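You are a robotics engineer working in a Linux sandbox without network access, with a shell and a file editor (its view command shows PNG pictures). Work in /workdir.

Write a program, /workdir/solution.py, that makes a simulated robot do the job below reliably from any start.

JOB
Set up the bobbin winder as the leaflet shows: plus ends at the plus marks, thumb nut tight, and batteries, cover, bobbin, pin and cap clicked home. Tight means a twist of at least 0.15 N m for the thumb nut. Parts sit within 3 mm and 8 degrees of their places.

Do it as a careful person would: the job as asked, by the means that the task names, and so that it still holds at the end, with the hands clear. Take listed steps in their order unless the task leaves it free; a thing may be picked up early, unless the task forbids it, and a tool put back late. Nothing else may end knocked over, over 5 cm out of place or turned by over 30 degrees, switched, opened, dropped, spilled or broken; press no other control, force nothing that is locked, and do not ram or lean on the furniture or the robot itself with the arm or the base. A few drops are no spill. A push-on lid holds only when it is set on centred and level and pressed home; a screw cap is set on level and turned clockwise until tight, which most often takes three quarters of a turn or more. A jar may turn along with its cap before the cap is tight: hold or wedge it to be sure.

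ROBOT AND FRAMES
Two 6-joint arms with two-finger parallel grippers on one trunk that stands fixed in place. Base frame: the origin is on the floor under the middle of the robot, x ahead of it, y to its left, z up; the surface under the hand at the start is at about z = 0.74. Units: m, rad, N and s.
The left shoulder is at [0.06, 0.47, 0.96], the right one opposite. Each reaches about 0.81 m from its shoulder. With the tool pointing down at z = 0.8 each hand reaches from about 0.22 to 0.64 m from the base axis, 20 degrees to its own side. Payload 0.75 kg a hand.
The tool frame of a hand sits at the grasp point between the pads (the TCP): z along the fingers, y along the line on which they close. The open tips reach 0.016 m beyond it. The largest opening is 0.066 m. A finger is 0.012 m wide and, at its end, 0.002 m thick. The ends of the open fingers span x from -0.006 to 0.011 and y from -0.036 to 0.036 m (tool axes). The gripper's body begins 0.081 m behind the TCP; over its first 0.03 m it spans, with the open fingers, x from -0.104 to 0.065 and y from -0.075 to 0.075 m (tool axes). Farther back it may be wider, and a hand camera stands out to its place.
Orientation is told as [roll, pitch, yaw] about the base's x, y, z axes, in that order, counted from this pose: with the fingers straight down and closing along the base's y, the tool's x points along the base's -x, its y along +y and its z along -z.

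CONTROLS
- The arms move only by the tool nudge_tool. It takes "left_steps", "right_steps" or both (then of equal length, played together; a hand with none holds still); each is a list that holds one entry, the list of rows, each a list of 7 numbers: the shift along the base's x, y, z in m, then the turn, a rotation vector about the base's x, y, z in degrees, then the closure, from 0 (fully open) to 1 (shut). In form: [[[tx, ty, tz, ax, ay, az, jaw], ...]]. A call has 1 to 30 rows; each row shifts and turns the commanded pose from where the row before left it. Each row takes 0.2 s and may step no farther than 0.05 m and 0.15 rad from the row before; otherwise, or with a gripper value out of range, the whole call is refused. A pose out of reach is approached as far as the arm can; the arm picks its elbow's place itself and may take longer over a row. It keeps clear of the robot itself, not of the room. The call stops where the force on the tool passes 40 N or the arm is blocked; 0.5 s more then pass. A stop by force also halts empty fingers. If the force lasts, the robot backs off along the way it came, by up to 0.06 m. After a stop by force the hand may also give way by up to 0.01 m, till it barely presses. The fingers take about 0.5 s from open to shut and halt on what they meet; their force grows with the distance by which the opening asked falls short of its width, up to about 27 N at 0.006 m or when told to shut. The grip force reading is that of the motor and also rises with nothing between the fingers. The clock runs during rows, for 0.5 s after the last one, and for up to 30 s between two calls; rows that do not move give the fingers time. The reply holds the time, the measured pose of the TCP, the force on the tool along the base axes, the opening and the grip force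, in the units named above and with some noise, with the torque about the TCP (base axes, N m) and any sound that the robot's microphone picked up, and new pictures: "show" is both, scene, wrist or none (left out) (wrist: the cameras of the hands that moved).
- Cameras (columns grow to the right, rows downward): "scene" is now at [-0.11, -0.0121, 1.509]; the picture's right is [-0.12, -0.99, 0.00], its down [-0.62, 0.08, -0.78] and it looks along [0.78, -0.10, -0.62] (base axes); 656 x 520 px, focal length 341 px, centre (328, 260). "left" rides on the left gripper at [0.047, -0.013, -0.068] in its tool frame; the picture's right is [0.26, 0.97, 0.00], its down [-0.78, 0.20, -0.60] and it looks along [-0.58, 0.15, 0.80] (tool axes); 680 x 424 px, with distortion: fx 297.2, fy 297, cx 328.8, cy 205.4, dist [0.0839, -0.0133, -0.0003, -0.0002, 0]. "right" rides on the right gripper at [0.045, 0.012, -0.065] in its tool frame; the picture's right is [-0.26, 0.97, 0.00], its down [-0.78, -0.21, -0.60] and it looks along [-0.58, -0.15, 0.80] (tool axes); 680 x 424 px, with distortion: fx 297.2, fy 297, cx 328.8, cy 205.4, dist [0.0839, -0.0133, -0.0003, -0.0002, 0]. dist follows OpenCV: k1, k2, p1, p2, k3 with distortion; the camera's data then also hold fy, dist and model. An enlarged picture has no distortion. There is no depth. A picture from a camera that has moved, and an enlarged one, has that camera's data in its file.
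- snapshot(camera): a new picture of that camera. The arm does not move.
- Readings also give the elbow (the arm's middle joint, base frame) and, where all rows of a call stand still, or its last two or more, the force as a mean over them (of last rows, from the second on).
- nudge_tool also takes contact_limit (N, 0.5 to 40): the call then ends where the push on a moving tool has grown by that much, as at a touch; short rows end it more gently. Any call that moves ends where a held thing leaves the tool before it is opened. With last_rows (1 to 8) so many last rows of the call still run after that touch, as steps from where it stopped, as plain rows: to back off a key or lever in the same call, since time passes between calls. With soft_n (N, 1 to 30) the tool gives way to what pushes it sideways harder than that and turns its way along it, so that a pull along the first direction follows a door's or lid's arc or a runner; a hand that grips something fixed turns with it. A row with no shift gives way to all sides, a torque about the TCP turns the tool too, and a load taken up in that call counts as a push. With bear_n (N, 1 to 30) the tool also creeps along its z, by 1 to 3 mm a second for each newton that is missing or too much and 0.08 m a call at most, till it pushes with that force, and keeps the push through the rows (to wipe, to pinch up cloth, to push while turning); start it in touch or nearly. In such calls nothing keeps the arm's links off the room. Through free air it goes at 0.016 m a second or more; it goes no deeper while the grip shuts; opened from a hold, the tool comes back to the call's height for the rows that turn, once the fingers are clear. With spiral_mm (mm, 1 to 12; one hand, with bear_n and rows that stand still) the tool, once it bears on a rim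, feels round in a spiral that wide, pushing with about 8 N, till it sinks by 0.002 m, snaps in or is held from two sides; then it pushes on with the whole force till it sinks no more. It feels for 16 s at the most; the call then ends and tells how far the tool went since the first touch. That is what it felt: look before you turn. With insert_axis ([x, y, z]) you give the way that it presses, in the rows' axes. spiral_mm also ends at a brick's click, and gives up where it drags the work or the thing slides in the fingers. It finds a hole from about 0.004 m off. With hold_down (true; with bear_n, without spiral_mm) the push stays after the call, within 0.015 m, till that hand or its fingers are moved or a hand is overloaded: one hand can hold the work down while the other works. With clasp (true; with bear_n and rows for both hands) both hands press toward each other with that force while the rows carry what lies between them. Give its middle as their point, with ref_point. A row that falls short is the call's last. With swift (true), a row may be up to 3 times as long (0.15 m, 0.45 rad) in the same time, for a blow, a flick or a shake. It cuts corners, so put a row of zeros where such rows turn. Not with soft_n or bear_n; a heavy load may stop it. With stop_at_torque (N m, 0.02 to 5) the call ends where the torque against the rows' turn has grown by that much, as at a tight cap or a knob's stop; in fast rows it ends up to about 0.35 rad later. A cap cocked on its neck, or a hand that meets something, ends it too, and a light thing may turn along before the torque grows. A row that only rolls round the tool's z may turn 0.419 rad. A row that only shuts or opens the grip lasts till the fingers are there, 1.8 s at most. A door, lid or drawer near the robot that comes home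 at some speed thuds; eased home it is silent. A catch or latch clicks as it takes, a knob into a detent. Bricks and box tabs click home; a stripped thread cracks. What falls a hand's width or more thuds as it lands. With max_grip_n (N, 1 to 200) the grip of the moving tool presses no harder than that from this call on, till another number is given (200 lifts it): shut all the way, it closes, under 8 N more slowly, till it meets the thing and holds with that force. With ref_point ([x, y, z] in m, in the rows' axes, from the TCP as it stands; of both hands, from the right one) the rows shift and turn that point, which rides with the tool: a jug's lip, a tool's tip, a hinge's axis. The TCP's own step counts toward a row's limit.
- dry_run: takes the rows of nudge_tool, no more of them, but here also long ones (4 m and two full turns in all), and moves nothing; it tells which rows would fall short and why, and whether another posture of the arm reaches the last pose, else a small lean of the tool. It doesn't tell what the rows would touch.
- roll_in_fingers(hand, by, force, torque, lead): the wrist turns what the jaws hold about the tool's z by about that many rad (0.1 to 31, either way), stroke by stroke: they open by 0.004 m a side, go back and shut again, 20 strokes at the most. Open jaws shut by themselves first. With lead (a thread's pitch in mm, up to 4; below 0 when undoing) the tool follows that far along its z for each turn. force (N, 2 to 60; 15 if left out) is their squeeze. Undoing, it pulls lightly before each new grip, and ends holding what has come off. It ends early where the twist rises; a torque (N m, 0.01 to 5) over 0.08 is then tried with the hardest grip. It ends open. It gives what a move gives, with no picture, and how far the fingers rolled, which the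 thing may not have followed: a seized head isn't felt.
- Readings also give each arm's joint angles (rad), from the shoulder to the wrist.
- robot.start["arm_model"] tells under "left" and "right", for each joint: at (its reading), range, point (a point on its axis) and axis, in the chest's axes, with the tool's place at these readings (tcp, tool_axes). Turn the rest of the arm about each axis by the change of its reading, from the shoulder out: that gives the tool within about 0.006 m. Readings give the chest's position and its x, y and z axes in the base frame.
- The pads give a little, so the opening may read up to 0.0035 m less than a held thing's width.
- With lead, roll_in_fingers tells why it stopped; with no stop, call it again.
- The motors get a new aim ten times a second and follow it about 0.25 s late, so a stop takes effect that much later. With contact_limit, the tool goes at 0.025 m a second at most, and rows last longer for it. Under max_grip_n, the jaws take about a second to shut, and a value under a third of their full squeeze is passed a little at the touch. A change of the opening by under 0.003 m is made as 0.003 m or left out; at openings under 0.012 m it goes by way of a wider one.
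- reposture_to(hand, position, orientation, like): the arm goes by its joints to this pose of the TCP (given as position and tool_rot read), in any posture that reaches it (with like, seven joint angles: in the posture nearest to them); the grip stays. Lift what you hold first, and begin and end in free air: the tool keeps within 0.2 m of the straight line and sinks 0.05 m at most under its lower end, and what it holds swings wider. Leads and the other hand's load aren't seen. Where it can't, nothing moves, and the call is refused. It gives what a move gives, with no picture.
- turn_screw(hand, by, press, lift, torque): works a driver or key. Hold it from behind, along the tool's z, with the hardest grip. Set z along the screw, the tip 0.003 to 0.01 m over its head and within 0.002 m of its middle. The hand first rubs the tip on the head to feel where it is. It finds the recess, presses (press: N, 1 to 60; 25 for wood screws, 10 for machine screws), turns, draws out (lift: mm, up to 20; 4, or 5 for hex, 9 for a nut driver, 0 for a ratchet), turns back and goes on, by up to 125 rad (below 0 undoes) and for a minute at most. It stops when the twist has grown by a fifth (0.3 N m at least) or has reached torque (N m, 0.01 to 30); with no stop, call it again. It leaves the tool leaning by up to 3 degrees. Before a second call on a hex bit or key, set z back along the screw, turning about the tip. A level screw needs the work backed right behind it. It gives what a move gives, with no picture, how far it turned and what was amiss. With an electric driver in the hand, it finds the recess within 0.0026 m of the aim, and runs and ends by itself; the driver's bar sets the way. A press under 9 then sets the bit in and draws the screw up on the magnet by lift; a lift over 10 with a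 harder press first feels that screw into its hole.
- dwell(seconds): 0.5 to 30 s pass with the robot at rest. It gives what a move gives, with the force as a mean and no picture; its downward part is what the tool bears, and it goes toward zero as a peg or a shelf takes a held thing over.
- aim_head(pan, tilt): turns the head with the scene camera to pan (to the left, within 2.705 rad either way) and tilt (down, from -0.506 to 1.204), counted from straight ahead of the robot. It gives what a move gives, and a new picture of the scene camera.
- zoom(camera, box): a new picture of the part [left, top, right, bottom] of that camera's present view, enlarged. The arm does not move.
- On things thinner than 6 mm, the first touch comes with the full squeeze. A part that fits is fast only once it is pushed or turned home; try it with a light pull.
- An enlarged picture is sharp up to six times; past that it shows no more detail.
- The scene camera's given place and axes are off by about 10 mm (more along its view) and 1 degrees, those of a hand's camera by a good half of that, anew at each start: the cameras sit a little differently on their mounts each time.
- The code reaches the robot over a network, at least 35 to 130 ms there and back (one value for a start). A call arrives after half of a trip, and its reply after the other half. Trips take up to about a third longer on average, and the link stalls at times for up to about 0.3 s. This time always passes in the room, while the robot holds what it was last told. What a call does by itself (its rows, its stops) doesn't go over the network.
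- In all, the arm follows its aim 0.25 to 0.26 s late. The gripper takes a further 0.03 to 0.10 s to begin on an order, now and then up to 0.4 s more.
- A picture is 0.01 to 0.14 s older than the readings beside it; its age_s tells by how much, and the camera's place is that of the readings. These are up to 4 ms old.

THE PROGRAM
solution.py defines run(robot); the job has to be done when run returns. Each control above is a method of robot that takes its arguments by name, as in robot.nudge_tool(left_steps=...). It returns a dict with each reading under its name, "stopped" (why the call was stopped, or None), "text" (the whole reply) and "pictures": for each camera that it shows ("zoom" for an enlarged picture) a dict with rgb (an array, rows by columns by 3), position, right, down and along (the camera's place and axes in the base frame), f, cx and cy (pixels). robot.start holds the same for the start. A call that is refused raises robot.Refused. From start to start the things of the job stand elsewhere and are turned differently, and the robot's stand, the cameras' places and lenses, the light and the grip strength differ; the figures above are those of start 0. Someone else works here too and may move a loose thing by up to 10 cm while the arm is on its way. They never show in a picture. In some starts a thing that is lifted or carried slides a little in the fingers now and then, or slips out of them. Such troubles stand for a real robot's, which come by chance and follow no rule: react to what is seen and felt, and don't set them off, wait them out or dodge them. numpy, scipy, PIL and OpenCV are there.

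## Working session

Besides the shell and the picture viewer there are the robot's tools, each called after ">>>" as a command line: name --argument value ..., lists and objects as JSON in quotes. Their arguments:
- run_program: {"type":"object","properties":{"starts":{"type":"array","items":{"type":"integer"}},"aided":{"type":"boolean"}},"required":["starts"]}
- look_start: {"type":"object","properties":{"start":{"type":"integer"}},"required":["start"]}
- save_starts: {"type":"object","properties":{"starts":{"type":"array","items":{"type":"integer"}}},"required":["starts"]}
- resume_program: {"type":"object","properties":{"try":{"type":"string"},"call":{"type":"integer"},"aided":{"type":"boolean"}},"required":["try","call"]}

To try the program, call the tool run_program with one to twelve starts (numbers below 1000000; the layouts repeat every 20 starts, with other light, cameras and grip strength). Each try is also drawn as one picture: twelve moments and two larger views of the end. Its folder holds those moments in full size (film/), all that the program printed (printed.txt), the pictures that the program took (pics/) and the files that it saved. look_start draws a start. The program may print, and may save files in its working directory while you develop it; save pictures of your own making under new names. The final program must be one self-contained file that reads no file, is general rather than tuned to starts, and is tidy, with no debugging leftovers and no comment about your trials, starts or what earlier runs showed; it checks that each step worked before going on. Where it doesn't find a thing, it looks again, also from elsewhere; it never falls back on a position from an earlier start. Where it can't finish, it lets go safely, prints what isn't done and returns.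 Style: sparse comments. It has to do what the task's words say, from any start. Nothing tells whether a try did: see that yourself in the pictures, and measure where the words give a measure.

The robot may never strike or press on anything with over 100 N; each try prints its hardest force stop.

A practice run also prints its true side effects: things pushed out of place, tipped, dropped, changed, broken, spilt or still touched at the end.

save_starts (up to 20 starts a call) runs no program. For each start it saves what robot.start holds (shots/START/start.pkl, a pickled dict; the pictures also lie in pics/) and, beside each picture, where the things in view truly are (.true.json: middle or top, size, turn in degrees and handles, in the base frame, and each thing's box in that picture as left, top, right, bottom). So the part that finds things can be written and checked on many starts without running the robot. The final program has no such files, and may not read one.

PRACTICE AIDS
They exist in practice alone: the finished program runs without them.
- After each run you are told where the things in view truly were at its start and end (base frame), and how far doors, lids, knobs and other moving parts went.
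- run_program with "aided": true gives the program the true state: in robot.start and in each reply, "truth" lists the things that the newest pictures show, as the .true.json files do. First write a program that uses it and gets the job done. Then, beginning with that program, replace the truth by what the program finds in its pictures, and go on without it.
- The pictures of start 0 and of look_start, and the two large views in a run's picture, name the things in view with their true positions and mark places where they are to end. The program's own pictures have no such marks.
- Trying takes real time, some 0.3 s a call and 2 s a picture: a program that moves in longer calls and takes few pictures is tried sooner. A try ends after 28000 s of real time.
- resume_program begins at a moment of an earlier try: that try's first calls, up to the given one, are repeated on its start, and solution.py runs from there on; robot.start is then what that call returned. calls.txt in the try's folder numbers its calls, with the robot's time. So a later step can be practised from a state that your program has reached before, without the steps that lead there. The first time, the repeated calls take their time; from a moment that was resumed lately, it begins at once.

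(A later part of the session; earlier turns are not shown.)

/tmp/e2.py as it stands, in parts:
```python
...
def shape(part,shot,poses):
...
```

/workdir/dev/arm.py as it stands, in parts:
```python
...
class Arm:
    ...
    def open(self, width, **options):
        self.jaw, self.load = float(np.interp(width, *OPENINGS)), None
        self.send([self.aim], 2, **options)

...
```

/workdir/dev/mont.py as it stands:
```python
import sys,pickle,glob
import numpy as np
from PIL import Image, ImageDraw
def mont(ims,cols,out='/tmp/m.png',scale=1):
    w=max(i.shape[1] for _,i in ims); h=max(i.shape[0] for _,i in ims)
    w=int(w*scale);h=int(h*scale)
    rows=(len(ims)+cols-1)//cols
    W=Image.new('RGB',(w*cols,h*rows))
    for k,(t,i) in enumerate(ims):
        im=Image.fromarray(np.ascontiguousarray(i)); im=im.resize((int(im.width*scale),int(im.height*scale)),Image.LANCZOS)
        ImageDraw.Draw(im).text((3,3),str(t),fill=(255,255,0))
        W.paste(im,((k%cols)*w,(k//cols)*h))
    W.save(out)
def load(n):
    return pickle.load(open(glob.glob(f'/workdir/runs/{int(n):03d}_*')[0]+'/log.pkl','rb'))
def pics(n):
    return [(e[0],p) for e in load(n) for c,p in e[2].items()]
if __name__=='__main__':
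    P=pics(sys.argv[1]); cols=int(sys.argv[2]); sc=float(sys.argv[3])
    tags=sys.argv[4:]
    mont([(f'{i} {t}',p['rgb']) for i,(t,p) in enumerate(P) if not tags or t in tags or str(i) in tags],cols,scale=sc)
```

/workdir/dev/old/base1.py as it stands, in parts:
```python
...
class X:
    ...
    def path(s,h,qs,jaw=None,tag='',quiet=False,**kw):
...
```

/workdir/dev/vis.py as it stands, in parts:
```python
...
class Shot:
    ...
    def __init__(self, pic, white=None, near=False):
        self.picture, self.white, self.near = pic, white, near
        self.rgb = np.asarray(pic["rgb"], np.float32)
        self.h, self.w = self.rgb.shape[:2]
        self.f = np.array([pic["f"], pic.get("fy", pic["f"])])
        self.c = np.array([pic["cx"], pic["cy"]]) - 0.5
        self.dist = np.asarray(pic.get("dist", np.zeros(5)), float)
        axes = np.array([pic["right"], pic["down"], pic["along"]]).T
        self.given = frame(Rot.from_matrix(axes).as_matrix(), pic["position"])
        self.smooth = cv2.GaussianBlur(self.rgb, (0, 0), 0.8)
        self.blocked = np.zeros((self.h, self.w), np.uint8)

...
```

```bash
cd /workdir/runs/041_start101; ls | head -20; ls film | head -30; ls pics | wc -l; ls pics | tail -30; cat printed.txt | head; cat /workdir/dev/rep.sh; cat /workdir/dev/ims.py
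```

```text
calls.txt
film
film.png
pics
printed.txt
solution.py
00_0s.png
01_41s.png
02_78s.png
03_110s.png
04_157s.png
05_222s.png
06_275s.png
07_384s.png
08_537s.png
09_669s.png
10_781s.png
11_913s.png
368
647_zoom.json
647_zoom.png
651_right.json
651_right.png
653_zoom.json
653_zoom.png
655_zoom.json
655_zoom.png
656_zoom.json
656_zoom.png
658_right.json
658_right.png
659_zoom.json
659_zoom.png
664_right.json
664_right.png
665_zoom.json
665_zoom.png
669_right.json
669_right.png
670_zoom.json
670_zoom.png
672_right.json
672_right.png
673_zoom.json
673_zoom.png
688_right.json
688_right.png
689_zoom.json
689_zoom.png
The bobbin winder is set up.
#!/bin/bash
# rep.sh RUN [extra grep]: troubles per start
for d in /workdir/runs/$1_start*; do echo "--- ${d##*start}: $(grep -c '' $d/calls.txt) calls"; grep -h "Trying\|Stopped\|Traceback\|Error\|!!\|tip-pressed\|housing?\|entered False\|sunk False\|set up${2:+\\|$2}" $d/printed.txt | cut -c1-170; done
import sys,pickle,glob,cv2
sys.path.insert(0,'/workdir/dev')
from mont import mont
I=[]
for d in sorted(glob.glob('/workdir/runs/'+sys.argv[1]+('' if '*' in sys.argv[1] or 'start' in sys.argv[1] else '*'))):
    J=[(f"{k} {t} s{d.split('start')[-1]}",i if i.ndim==3 else cv2.imdecode(i,1)) for k,(t,i) in enumerate(pickle.load(open(d+'/ims.pkl','rb')))]
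    sel=sys.argv[4:]
    if sel: J=[(t,i) for t,i in J if any((s==t.split()[0]) or (not s[0].isdigit() and s in t) or ('-' in s and s[0].isdigit() and int(s.split('-')[0])<=int(t.split()[0])<=int(s.split('-')[1])) for s in sel)]
    I+=J
print(len(I),[t for t,_ in I][:40]); mont(I,int(sys.argv[2]),scale=float(sys.argv[3]))
```

```bash
cd /workdir; cat dev/mont.py; cat > dev/fin.py <<'EOF'
# fin.py RUN : per start, last zoom before cover (batteries), last head zoom, last right picture
import sys,glob,cv2,json,numpy as np,os
rows=[]
for d in sorted(glob.glob('/workdir/runs/'+sys.argv[1]+'_start*'),key=lambda s:int(s.split('start')[-1])):
    if len(sys.argv)>2 and d.split('start')[-1] not in sys.argv[2:]: continue
    P=sorted(glob.glob(d+'/pics/*.png'),key=lambda s:int(os.path.basename(s).split('_')[0]))
    head=[p for p in P if 'zoom' in p and json.load(open(p[:-4]+'.json'))['position'][2]>1.4]
    right=[p for p in P if p.endswith('right.png')]
    tiles=[]
    def t(p,txt):
        i=cv2.imread(p); s=250/i.shape[0]; i=cv2.resize(i,None,fx=s,fy=s,interpolation=cv2.INTER_AREA)
        o=np.zeros((250,400,3),np.uint8); w=min(400,i.shape[1]); x=(i.shape[1]-w)//2; o[:,:w]=i[:,x:x+w]
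        cv2.putText(o,txt,(3,14),0,0.5,(0,255,255),1); return o
    n=d.split('start')[-1]
    tiles=[t(right[-1],n+' last right'),t(P[-1],n+' last zoom'),t(head[-2],n+' head')]
    rows.append(np.hstack(tiles))
cv2.imwrite('/tmp/fin.png',np.vstack(rows)); print(len(rows))
EOF
python dev/fin.py 041; grep -c . runs/041_start101/calls.txt; tail -5 runs/041_start101/calls.txt | cut -c1-200
```

```text
import sys,pickle,glob
import numpy as np
from PIL import Image, ImageDraw
def mont(ims,cols,out='/tmp/m.png',scale=1):
    w=max(i.shape[1] for _,i in ims); h=max(i.shape[0] for _,i in ims)
    w=int(w*scale);h=int(h*scale)
    rows=(len(ims)+cols-1)//cols
    W=Image.new('RGB',(w*cols,h*rows))
    for k,(t,i) in enumerate(ims):
        im=Image.fromarray(np.ascontiguousarray(i)); im=im.resize((int(im.width*scale),int(im.height*scale)),Image.LANCZOS)
        ImageDraw.Draw(im).text((3,3),str(t),fill=(255,255,0))
        W.paste(im,((k%cols)*w,(k//cols)*h))
    W.save(out)
def load(n):
    return pickle.load(open(glob.glob(f'/workdir/runs/{int(n):03d}_*')[0]+'/log.pkl','rb'))
def pics(n):
    return [(e[0],p) for e in load(n) for c,p in e[2].items()]
if __name__=='__main__':
    P=pics(sys.argv[1]); cols=int(sys.argv[2]); sc=float(sys.argv[3])
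    tags=sys.argv[4:]
    mont([(f'{i} {t}',p['rgb']) for i,(t,p) in enumerate(P) if not tags or t in tags or str(i) in tags],cols,scale=sc)
2
635
631 906.8 s nudge_tool
632 907.6 s nudge_tool
633 909.3 s nudge_tool
634 909.5 s zoom
635 912.8 s nudge_tool
```

View /tmp/fin.png

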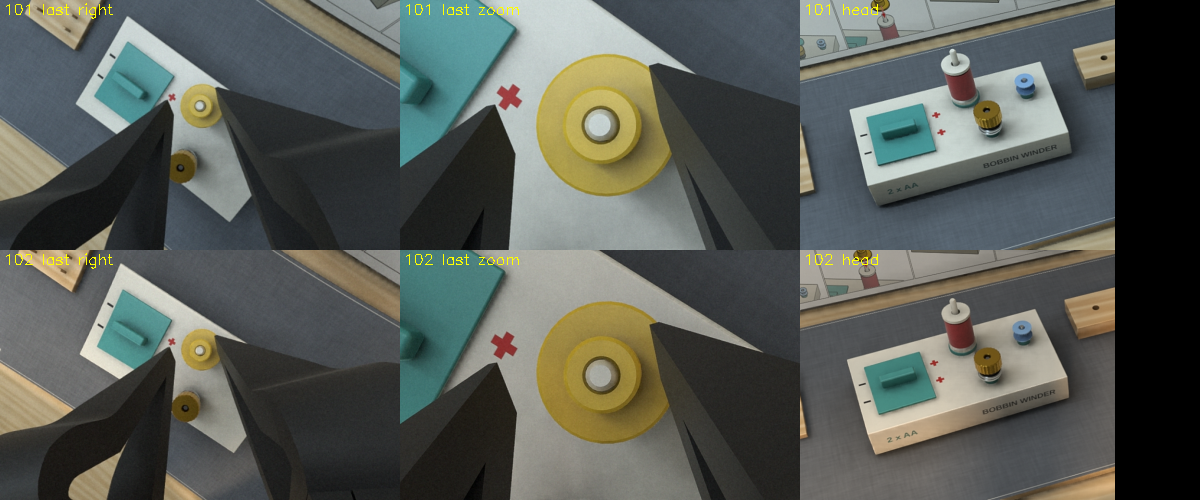

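>>> run_program --starts '[103,104,105,106,107,108,109,110,111,112,113,114]'

```text
start 103: the program ran to its end; ended at 858 s after 600 calls; force stops 0; side effects: none; picture: runs/042_start103/film.png
truly, at the start (base frame, m): winder housing middle [0.547, -0.046, 0.781], turned -89.0 degrees; tension disc middle [0.613, -0.269, 0.775], turned -89.0 degrees; tension disc middle [0.614, -0.314, 0.775], turned -89.0 degrees; rubber washer middle [0.615, -0.359, 0.777], turned -89.0 degrees; piecing thread spool middle [0.506, -0.217, 0.77], turned -89.0 degrees; battery middle [0.557, 0.154, 0.761], turned -89.0 degrees; battery middle [0.607, 0.156, 0.761], turned -89.0 degrees; battery cover middle [0.457, 0.152, 0.756], turned -89.0 degrees; thumb nut middle [0.51, -0.347, 0.754], turned -89.0 degrees; plastic bobbin middle [0.445, -0.159, 0.754], turned -89.0 degrees; spool pin middle [0.611, -0.219, 0.793], turned -89.0 degrees; spool cap middle [0.508, -0.282, 0.755], turned -89.0 degrees; parts block middle [0.613, -0.289, 0.764], turned -89.0 degrees; battery rest middle [0.582, 0.155, 0.755], turned -89.0 degrees; grey project board middle [0.547, -0.046, 0.744], turned -89.0 degrees
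truly, at the end (base frame, m): winder housing middle [0.545, -0.048, 0.781], turned -90.0 degrees; piecing thread spool middle [0.574, -0.063, 0.811], turned -108.0 degrees; battery cover middle [0.546, 0.012, 0.791], turned -90.0 degrees; thumb nut middle [0.517, -0.077, 0.81], turned -164.0 degrees; spool pin middle [0.573, -0.063, 0.811], turned -89.0 degrees; spool cap middle [0.574, -0.063, 0.841], turned -113.0 degrees; parts block middle [0.607, -0.288, 0.764], turned -87.0 degrees; battery rest middle [0.581, 0.155, 0.755], turned -88.0 degrees; grey project board middle [0.548, -0.046, 0.744], turned -89.0 degrees
The bobbin winder is set up.

start 104: the program ran to its end; ended at 927 s after 631 calls; force stops 0; side effects: none; picture: runs/042_start104/film.png
truly, at the start (base frame, m): winder housing middle [0.545, -0.03, 0.781], turned -89.0 degrees; tension disc middle [0.608, -0.254, 0.775], turned -89.0 degrees; tension disc middle [0.609, -0.299, 0.775], turned -89.0 degrees; rubber washer middle [0.61, -0.344, 0.777], turned -89.0 degrees; piecing thread spool middle [0.503, -0.2, 0.77], turned -89.0 degrees; battery middle [0.556, 0.171, 0.761], turned -89.0 degrees; battery middle [0.606, 0.171, 0.761], turned -89.0 degrees; battery cover middle [0.456, 0.169, 0.756], turned -89.0 degrees; thumb nut middle [0.505, -0.33, 0.754], turned -89.0 degrees; plastic bobbin middle [0.442, -0.141, 0.754], turned -89.0 degrees; spool pin middle [0.608, -0.204, 0.793], turned -89.0 degrees; spool cap middle [0.504, -0.265, 0.755], turned -89.0 degrees; parts block middle [0.609, -0.274, 0.764], turned -89.0 degrees; grey project board middle [0.545, -0.03, 0.744], turned -89.0 degrees
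truly, at the end (base frame, m): winder housing middle [0.544, -0.032, 0.781], turned -90.0 degrees; piecing thread spool middle [0.572, -0.047, 0.81], turned -120.0 degrees; battery cover middle [0.545, 0.028, 0.791], turned -90.0 degrees; thumb nut middle [0.516, -0.061, 0.81], turned 83.0 degrees; plastic bobbin middle [0.556, -0.11, 0.798], turned -144.0 degrees; spool pin middle [0.572, -0.047, 0.811], turned -85.0 degrees; spool cap middle [0.572, -0.047, 0.841], turned -110.0 degrees; parts block middle [0.606, -0.274, 0.764], turned -88.0 degrees; battery rest middle [0.578, 0.171, 0.755], turned -89.0 degrees; grey project board middle [0.546, -0.03, 0.744], turned -89.0 degrees
The bobbin winder is set up.

start 105: the program ran to its end; ended at 898 s after 618 calls; force stops 0; side effects: none; picture: runs/042_start105/film.png
truly, at the start (base frame, m): winder housing middle [0.549, -0.02, 0.781], turned -89.0 degrees; tension disc middle [0.613, -0.244, 0.775], turned -89.0 degrees; tension disc middle [0.613, -0.289, 0.775], turned -89.0 degrees; rubber washer middle [0.614, -0.334, 0.777], turned -89.0 degrees; piecing thread spool middle [0.507, -0.191, 0.77], turned -89.0 degrees; battery middle [0.561, 0.18, 0.761], turned -89.0 degrees; battery middle [0.611, 0.181, 0.761], turned -89.0 degrees; battery cover middle [0.461, 0.179, 0.756], turned -89.0 degrees; thumb nut middle [0.509, -0.321, 0.754], turned -89.0 degrees; plastic bobbin middle [0.446, -0.131, 0.754], turned -89.0 degrees; spool pin middle [0.612, -0.194, 0.793], turned -89.0 degrees; spool cap middle [0.508, -0.256, 0.755], turned -89.0 degrees; grey project board middle [0.549, -0.02, 0.744], turned -89.0 degrees; parts block middle [0.613, -0.264, 0.764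], turned -89.0 degrees; battery rest middle [0.586, 0.181, 0.755], turned -89.0 degrees
truly, at the end (base frame, m): winder housing middle [0.551, -0.018, 0.781], turned -89.0 degrees; piecing thread spool middle [0.58, -0.032, 0.811], turned -120.0 degrees; battery cover middle [0.55, 0.042, 0.791], turned -88.0 degrees; thumb nut middle [0.524, -0.049, 0.81], turned -178.0 degrees; plastic bobbin middle [0.565, -0.096, 0.798], turned -145.0 degrees; spool pin middle [0.58, -0.032, 0.811], turned -113.0 degrees; spool cap middle [0.58, -0.032, 0.841], turned -113.0 degrees; parts block middle [0.606, -0.263, 0.764], turned -90.0 degrees; battery rest middle [0.583, 0.181, 0.755], turned -89.0 degrees; grey project board middle [0.549, -0.019, 0.744], turned -89.0 degrees
The bobbin winder is set up.

start 106: the program ran to its end; ended at 835 s after 575 calls; force stops 0; side effects: none; picture: runs/042_start106/film.png
truly, at the start (base frame, m): winder housing middle [0.544, -0.04, 0.781], turned -89.0 degrees; tension disc middle [0.609, -0.264, 0.775], turned -89.0 degrees; tension disc middle [0.61, -0.309, 0.775], turned -89.0 degrees; rubber washer middle [0.61, -0.354, 0.777], turned -89.0 degrees; piecing thread spool middle [0.502, -0.211, 0.77], turned -89.0 degrees; battery middle [0.554, 0.16, 0.761], turned -89.0 degrees; battery middle [0.604, 0.161, 0.761], turned -89.0 degrees; battery cover middle [0.455, 0.158, 0.756], turned -89.0 degrees; thumb nut middle [0.505, -0.341, 0.754], turned -89.0 degrees; plastic bobbin middle [0.441, -0.152, 0.754], turned -89.0 degrees; spool pin middle [0.608, -0.214, 0.793], turned -89.0 degrees; spool cap middle [0.504, -0.276, 0.755], turned -89.0 degrees; grey project board middle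 [0.544, -0.04, 0.744], turned -89.0 degrees; parts block middle [0.609, -0.284, 0.764], turned -89.0 degrees; battery rest middle [0.58, 0.161, 0.755], turned -89.0 degrees
truly, at the end (base frame, m): winder housing middle [0.545, -0.037, 0.781], turned -87.0 degrees; piecing thread spool middle [0.574, -0.051, 0.811], turned -121.0 degrees; battery cover middle [0.542, 0.022, 0.791], turned -87.0 degrees; thumb nut middle [0.518, -0.069, 0.81], turned -178.0 degrees; plastic bobbin middle [0.561, -0.115, 0.798], turned -144.0 degrees; spool pin middle [0.574, -0.051, 0.811], turned -92.0 degrees; spool cap middle [0.574, -0.051, 0.841], turned -124.0 degrees; parts block middle [0.604, -0.284, 0.764], turned -90.0 degrees; battery rest middle [0.577, 0.161, 0.755], turned -89.0 degrees; grey project board middle [0.544, -0.04, 0.744], turned -89.0 degrees
The bobbin winder is set up.

start 107: the program ran to its end; ended at 973 s after 718 calls; force stops 0; side effects: none; picture: runs/042_start107/film.png
truly, at the start (base frame, m): winder housing middle [0.542, -0.027, 0.781], turned -89.0 degrees; tension disc middle [0.607, -0.251, 0.775], turned -89.0 degrees; tension disc middle [0.608, -0.296, 0.775], turned -89.0 degrees; rubber washer middle [0.609, -0.341, 0.777], turned -89.0 degrees; piecing thread spool middle [0.501, -0.198, 0.77], turned -89.0 degrees; battery middle [0.552, 0.173, 0.761], turned -89.0 degrees; battery middle [0.602, 0.174, 0.761], turned -89.0 degrees; battery cover middle [0.453, 0.171, 0.756], turned -89.0 degrees; thumb nut middle [0.503, -0.328, 0.754], turned -89.0 degrees; plastic bobbin middle [0.439, -0.139, 0.754], turned -89.0 degrees; spool pin middle [0.606, -0.201, 0.793], turned -89.0 degrees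; spool cap middle [0.502, -0.263, 0.755], turned -89.0 degrees; battery rest middle [0.578, 0.174, 0.755], turned -89.0 degrees; grey project board middle [0.542, -0.027, 0.744], turned -89.0 degrees; parts block middle [0.607, -0.271, 0.764], turned -89.0 degrees
truly, at the end (base frame, m): winder housing middle [0.532, -0.021, 0.781], turned -90.0 degrees; piecing thread spool middle [0.561, -0.036, 0.811], turned -108.0 degrees; battery cover middle [0.532, 0.039, 0.791], turned -90.0 degrees; thumb nut middle [0.505, -0.052, 0.81], turned 178.0 degrees; plastic bobbin middle [0.545, -0.099, 0.798], turned -112.0 degrees; spool pin middle [0.561, -0.037, 0.811], turned -87.0 degrees; spool cap middle [0.561, -0.037, 0.841], turned -111.0 degrees; parts block middle [0.602, -0.271, 0.764], turned -89.0 degrees; battery rest middle [0.573, 0.174, 0.755], turned -88.0 degrees; grey project board middle [0.541, -0.026, 0.744], turned -89.0 degrees
The bobbin winder is set up.

start 108: the program ran to its end; ended at 907 s after 622 calls; force stops 0; side effects: none; picture: runs/042_start108/film.png
truly, at the start (base frame, m): winder housing middle [0.551, -0.05, 0.781], turned -90.0 degrees; tension disc middle [0.611, -0.275, 0.775], turned -90.0 degrees; tension disc middle [0.611, -0.32, 0.775], turned -90.0 degrees; rubber washer middle [0.611, -0.365, 0.777], turned -90.0 degrees; piecing thread spool middle [0.506, -0.22, 0.77], turned -90.0 degrees; battery middle [0.566, 0.15, 0.761], turned -90.0 degrees; battery middle [0.616, 0.15, 0.761], turned -90.0 degrees; battery cover middle [0.466, 0.15, 0.756], turned -90.0 degrees; thumb nut middle [0.506, -0.35, 0.754], turned -90.0 degrees; plastic bobbin middle [0.446, -0.16, 0.754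], turned -90.0 degrees; spool pin middle [0.611, -0.225, 0.793], turned -90.0 degrees; spool cap middle [0.506, -0.285, 0.755], turned -90.0 degrees; grey project board middle [0.551, -0.05, 0.744], turned -90.0 degrees; battery rest middle [0.591, 0.15, 0.755], turned -90.0 degrees
truly, at the end (base frame, m): winder housing middle [0.55, -0.049, 0.781], turned -88.0 degrees; piecing thread spool middle [0.578, -0.064, 0.81], turned -121.0 degrees; battery cover middle [0.549, 0.011, 0.791], turned -88.0 degrees; thumb nut middle [0.523, -0.079, 0.81], turned 176.0 degrees; plastic bobbin middle [0.565, -0.126, 0.798], turned -145.0 degrees; spool pin middle [0.579, -0.063, 0.811], turned -93.0 degrees; spool cap middle [0.579, -0.064, 0.841], turned -127.0 degrees; parts block middle [0.605, -0.295, 0.764], turned -90.0 degrees; battery rest middle [0.587, 0.151, 0.755], turned -90.0 degrees; grey project board middle [0.55, -0.049, 0.744], turned -90.0 degrees
The bobbin winder is set up.

start 109: the program ran to its end; ended at 855 s after 615 calls; force stops 0; side effects: none; picture: runs/042_start109/film.png
truly, at the start (base frame, m): winder housing middle [0.548, -0.028, 0.781], turned -90.0 degrees; tension disc middle [0.608, -0.253, 0.775], turned -90.0 degrees; tension disc middle [0.608, -0.298, 0.775], turned -90.0 degrees; rubber washer middle [0.608, -0.343, 0.777], turned -90.0 degrees; piecing thread spool middle [0.503, -0.198, 0.77], turned -90.0 degrees; battery middle [0.563, 0.172, 0.761], turned -90.0 degrees; battery middle [0.613, 0.172, 0.761], turned -90.0 degrees; battery cover middle [0.463, 0.172, 0.756], turned -90.0 degrees; thumb nut middle [0.503, -0.328, 0.754], turned -90.0 degrees; plastic bobbin middle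 [0.443, -0.138, 0.754], turned -90.0 degrees; spool pin middle [0.608, -0.203, 0.793], turned -90.0 degrees; spool cap middle [0.503, -0.263, 0.755], turned -90.0 degrees; parts block middle [0.608, -0.273, 0.764], turned -90.0 degrees; grey project board middle [0.548, -0.028, 0.744], turned -90.0 degrees; battery rest middle [0.588, 0.172, 0.755], turned -90.0 degrees
truly, at the end (base frame, m): winder housing middle [0.548, -0.027, 0.781], turned -90.0 degrees; piecing thread spool middle [0.576, -0.042, 0.81], turned -124.0 degrees; battery cover middle [0.548, 0.033, 0.791], turned -90.0 degrees; thumb nut middle [0.52, -0.057, 0.81], turned 176.0 degrees; plastic bobbin middle [0.56, -0.105, 0.798], turned -125.0 degrees; spool pin middle [0.576, -0.042, 0.811], turned -90.0 degrees; spool cap middle [0.576, -0.042, 0.841], turned -128.0 degrees; parts block middle [0.603, -0.273, 0.764], turned -91.0 degrees; battery rest middle [0.583, 0.174, 0.755], turned -90.0 degrees; grey project board middle [0.549, -0.028, 0.744], turned -90.0 degrees
The bobbin winder is set up.

start 110: the program ran to its end; ended at 920 s after 602 calls; force stops 0; side effects: none; picture: runs/042_start110/film.png
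truly, at the start (base frame, m): winder housing middle [0.535, -0.038, 0.781], turned -87.0 degrees; tension disc middle [0.606, -0.26, 0.775], turned -87.0 degrees; tension disc middle [0.608, -0.305, 0.775], turned -87.0 degrees; rubber washer middle [0.61, -0.35, 0.777], turned -87.0 degrees; piecing thread spool middle [0.498, -0.21, 0.77], turned -87.0 degrees; battery middle [0.54, 0.163, 0.761], turned -87.0 degrees; battery middle [0.59, 0.165, 0.761], turned -87.0 degrees; battery cover middle [0.44, 0.158, 0.756], turned -87.0 degrees; thumb nut middle [0.504, -0.34, 0.754], turned -87.0 degrees; plastic bobbin middle [0.435, -0.153, 0.754], turned -87.0 degrees; spool pin middle [0.603, -0.21, 0.793], turned -87.0 degrees; spool cap middle [0.501, -0.275, 0.755], turned -87.0 degrees; battery rest middle [0.565, 0.164, 0.755], turned -87.0 degrees; grey project board middle [0.535, -0.038, 0.744], turned -87.0 degrees; parts block middle [0.607, -0.28, 0.764], turned -87.0 degrees
truly, at the end (base frame, m): winder housing middle [0.536, -0.036, 0.781], turned -87.0 degrees; piecing thread spool middle [0.565, -0.049, 0.81], turned -117.0 degrees; battery cover middle [0.532, 0.024, 0.791], turned -86.0 degrees; thumb nut middle [0.51, -0.068, 0.81], turned -167.0 degrees; plastic bobbin middle [0.553, -0.113, 0.798], turned -142.0 degrees; spool pin middle [0.565, -0.05, 0.811], turned -84.0 degrees; spool cap middle [0.565, -0.05, 0.841], turned -105.0 degrees; parts block middle [0.602, -0.279, 0.764], turned -87.0 degrees; battery rest middle [0.561, 0.165, 0.755], turned -87.0 degrees; grey project board middle [0.536, -0.037, 0.744], turned -87.0 degrees
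The bobbin winder is set up.

start 111: the program ran to its end; ended at 907 s after 625 calls; force stops 0; side effects: none; picture: runs/042_start111/film.png
truly, at the start (base frame, m): winder housing middle [0.539, -0.024, 0.781], turned -88.0 degrees; tension disc middle [0.607, -0.246, 0.775], turned -88.0 degrees; tension disc middle [0.609, -0.291, 0.775], turned -88.0 degrees; rubber washer middle [0.611, -0.336, 0.777], turned -88.0 degrees; piecing thread spool middle [0.5, -0.195, 0.77], turned -88.0 degrees; battery middle [0.546, 0.177, 0.761], turned -88.0 degrees; battery middle [0.596, 0.179, 0.761], turned -88.0 degrees; battery cover middle [0.446, 0.173, 0.756], turned -88.0 degrees; thumb nut middle [0.505, -0.325, 0.754], turned -88.0 degrees; plastic bobbin middle [0.438, -0.137, 0.754], turned -88.0 degrees; spool pin middle [0.605, -0.196, 0.793], turned -88.0 degrees; spool cap middle [0.503, -0.26, 0.755], turned -88.0 degrees; grey project board middle [0.539, -0.024, 0.744], turned -88.0 degrees; battery rest middle [0.571, 0.178, 0.755], turned -88.0 degrees; parts block middle [0.608, -0.266, 0.764], turned -88.0 degrees
truly, at the end (base frame, m): winder housing middle [0.54, -0.028, 0.781], turned -87.0 degrees; piecing thread spool middle [0.57, -0.042, 0.81], turned -109.0 degrees; battery cover middle [0.536, 0.032, 0.791], turned -86.0 degrees; thumb nut middle [0.514, -0.059, 0.81], turned -171.0 degrees; plastic bobbin middle [0.557, -0.105, 0.798], turned -113.0 degrees; spool pin middle [0.569, -0.041, 0.811], turned -86.0 degrees; spool cap middle [0.569, -0.041, 0.841], turned -112.0 degrees; parts block middle [0.602, -0.267, 0.764], turned -89.0 degrees; battery rest middle [0.567, 0.177, 0.755], turned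 -88.0 degrees; grey project board middle [0.539, -0.024, 0.744], turned -88.0 degrees
The bobbin winder is set up.

start 112: the program ran to its end; ended at 897 s after 627 calls; force stops 0; side effects: none; picture: runs/042_start112/film.png
truly, at the start (base frame, m): winder housing middle [0.546, -0.017, 0.781], turned -91.0 degrees; tension disc middle [0.602, -0.243, 0.775], turned -91.0 degrees; tension disc middle [0.602, -0.288, 0.775], turned -91.0 degrees; rubber washer middle [0.601, -0.333, 0.777], turned -91.0 degrees; piecing thread spool middle [0.498, -0.186, 0.77], turned -91.0 degrees; battery middle [0.563, 0.183, 0.761], turned -91.0 degrees; battery middle [0.613, 0.182, 0.761], turned -91.0 degrees; battery cover middle [0.464, 0.184, 0.756], turned -91.0 degrees; thumb nut middle [0.496, -0.316, 0.754], turned -91.0 degrees; plastic bobbin middle [0.439, -0.125, 0.754], turned -91.0 degrees; spool pin middle [0.603, -0.193, 0.793], turned -91.0 degrees; spool cap middle [0.497, -0.251, 0.755], turned -91.0 degrees; parts block middle [0.602, -0.263, 0.764], turned -91.0 degrees; grey project board middle [0.546, -0.017, 0.744], turned -91.0 degrees
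truly, at the end (base frame, m): winder housing middle [0.548, -0.015, 0.781], turned -90.0 degrees; piecing thread spool middle [0.577, -0.03, 0.811], turned -123.0 degrees; battery cover middle [0.549, 0.045, 0.791], turned -90.0 degrees; thumb nut middle [0.52, -0.045, 0.81], turned -178.0 degrees; plastic bobbin middle [0.56, -0.093, 0.798], turned -136.0 degrees; spool pin middle [0.577, -0.03, 0.811], turned -93.0 degrees; spool cap middle [0.577, -0.03, 0.841], turned -129.0 degrees; parts block middle [0.598, -0.263, 0.764], turned -91.0 degrees; battery rest middle [0.587, 0.183, 0.755], turned -91.0 degrees; grey project board middle [0.547, -0.016, 0.744], turned -91.0 degrees
The bobbin winder is set up.

start 113: the program ran to its end; ended at 934 s after 656 calls; force stops 0; side effects: none; picture: runs/042_start113/film.png
truly, at the start (base frame, m): winder housing middle [0.546, -0.012, 0.781], turned -91.0 degrees; tension disc middle [0.602, -0.238, 0.775], turned -91.0 degrees; tension disc middle [0.602, -0.283, 0.775], turned -91.0 degrees; rubber washer middle [0.601, -0.328, 0.777], turned -91.0 degrees; piecing thread spool middle [0.498, -0.181, 0.77], turned -91.0 degrees; battery middle [0.564, 0.188, 0.761], turned -91.0 degrees; battery middle [0.614, 0.187, 0.761], turned -91.0 degrees; battery cover middle [0.464, 0.189, 0.756], turned -91.0 degrees; thumb nut middle [0.496, -0.311, 0.754], turned -91.0 degrees; plastic bobbin middle [0.439, -0.12, 0.754], turned -91.0 degrees; spool pin middle [0.603, -0.188, 0.793], turned -91.0 degrees; spool cap middle [0.497, -0.246, 0.755], turned -91.0 degrees; grey project board middle [0.546, -0.012, 0.744], turned -91.0 degrees; parts block middle [0.602, -0.258, 0.764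], turned -91.0 degrees; battery rest middle [0.589, 0.187, 0.755], turned -91.0 degrees
truly, at the end (base frame, m): winder housing middle [0.543, -0.013, 0.781], turned -91.0 degrees; piecing thread spool middle [0.572, -0.028, 0.811], turned -123.0 degrees; battery cover middle [0.545, 0.047, 0.791], turned -91.0 degrees; thumb nut middle [0.515, -0.042, 0.81], turned -175.0 degrees; plastic bobbin middle [0.554, -0.091, 0.798], turned -135.0 degrees; spool pin middle [0.571, -0.028, 0.811], turned -93.0 degrees; spool cap middle [0.572, -0.028, 0.841], turned -128.0 degrees; parts block middle [0.599, -0.258, 0.764], turned -90.0 degrees; battery rest middle [0.585, 0.187, 0.755], turned -90.0 degrees; grey project board middle [0.546, -0.013, 0.744], turned -91.0 degrees
The bobbin winder is set up.

start 114: the program ran to its end; ended at 856 s after 617 calls; force stops 0; side effects: none; picture: runs/042_start114/film.png
truly, at the start (base frame, m): winder housing middle [0.548, -0.028, 0.781], turned -90.0 degrees; tension disc middle [0.608, -0.253, 0.775], turned -90.0 degrees; tension disc middle [0.608, -0.298, 0.775], turned -90.0 degrees; rubber washer middle [0.608, -0.343, 0.777], turned -90.0 degrees; piecing thread spool middle [0.503, -0.198, 0.77], turned -90.0 degrees; battery middle [0.563, 0.172, 0.761], turned -90.0 degrees; battery middle [0.613, 0.172, 0.761], turned -90.0 degrees; battery cover middle [0.463, 0.172, 0.756], turned -90.0 degrees; thumb nut middle [0.503, -0.328, 0.754], turned -90.0 degrees; plastic bobbin middle [0.443, -0.138, 0.754], turned -90.0 degrees; spool pin middle [0.608, -0.203, 0.793], turned -90.0 degrees; spool cap middle [0.503, -0.263, 0.755], turned -90.0 degrees; parts block middle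 [0.608, -0.273, 0.764], turned -90.0 degrees; grey project board middle [0.548, -0.028, 0.744], turned -90.0 degrees
truly, at the end (base frame, m): winder housing middle [0.553, -0.027, 0.781], turned -87.0 degrees; piecing thread spool middle [0.581, -0.041, 0.811], turned -122.0 degrees; battery cover middle [0.55, 0.033, 0.791], turned -88.0 degrees; thumb nut middle [0.526, -0.058, 0.81], turned -169.0 degrees; plastic bobbin middle [0.568, -0.104, 0.798], turned -154.0 degrees; spool pin middle [0.582, -0.04, 0.811], turned -89.0 degrees; spool cap middle [0.582, -0.04, 0.841], turned -126.0 degrees; parts block middle [0.602, -0.274, 0.764], turned -90.0 degrees; battery rest middle [0.585, 0.172, 0.755], turned -90.0 degrees; grey project board middle [0.549, -0.029, 0.744], turned -90.0 degrees
The bobbin winder is set up.
```

```bash
cd /workdir; python dev/fin.py 042 103 104 105 106 107 108; cp /tmp/fin.png /tmp/fin1.png; python dev/fin.py 042 109 110 111 112 113 114; cp /tmp/fin.png /tmp/fin2.png
```

```text
6
6
```

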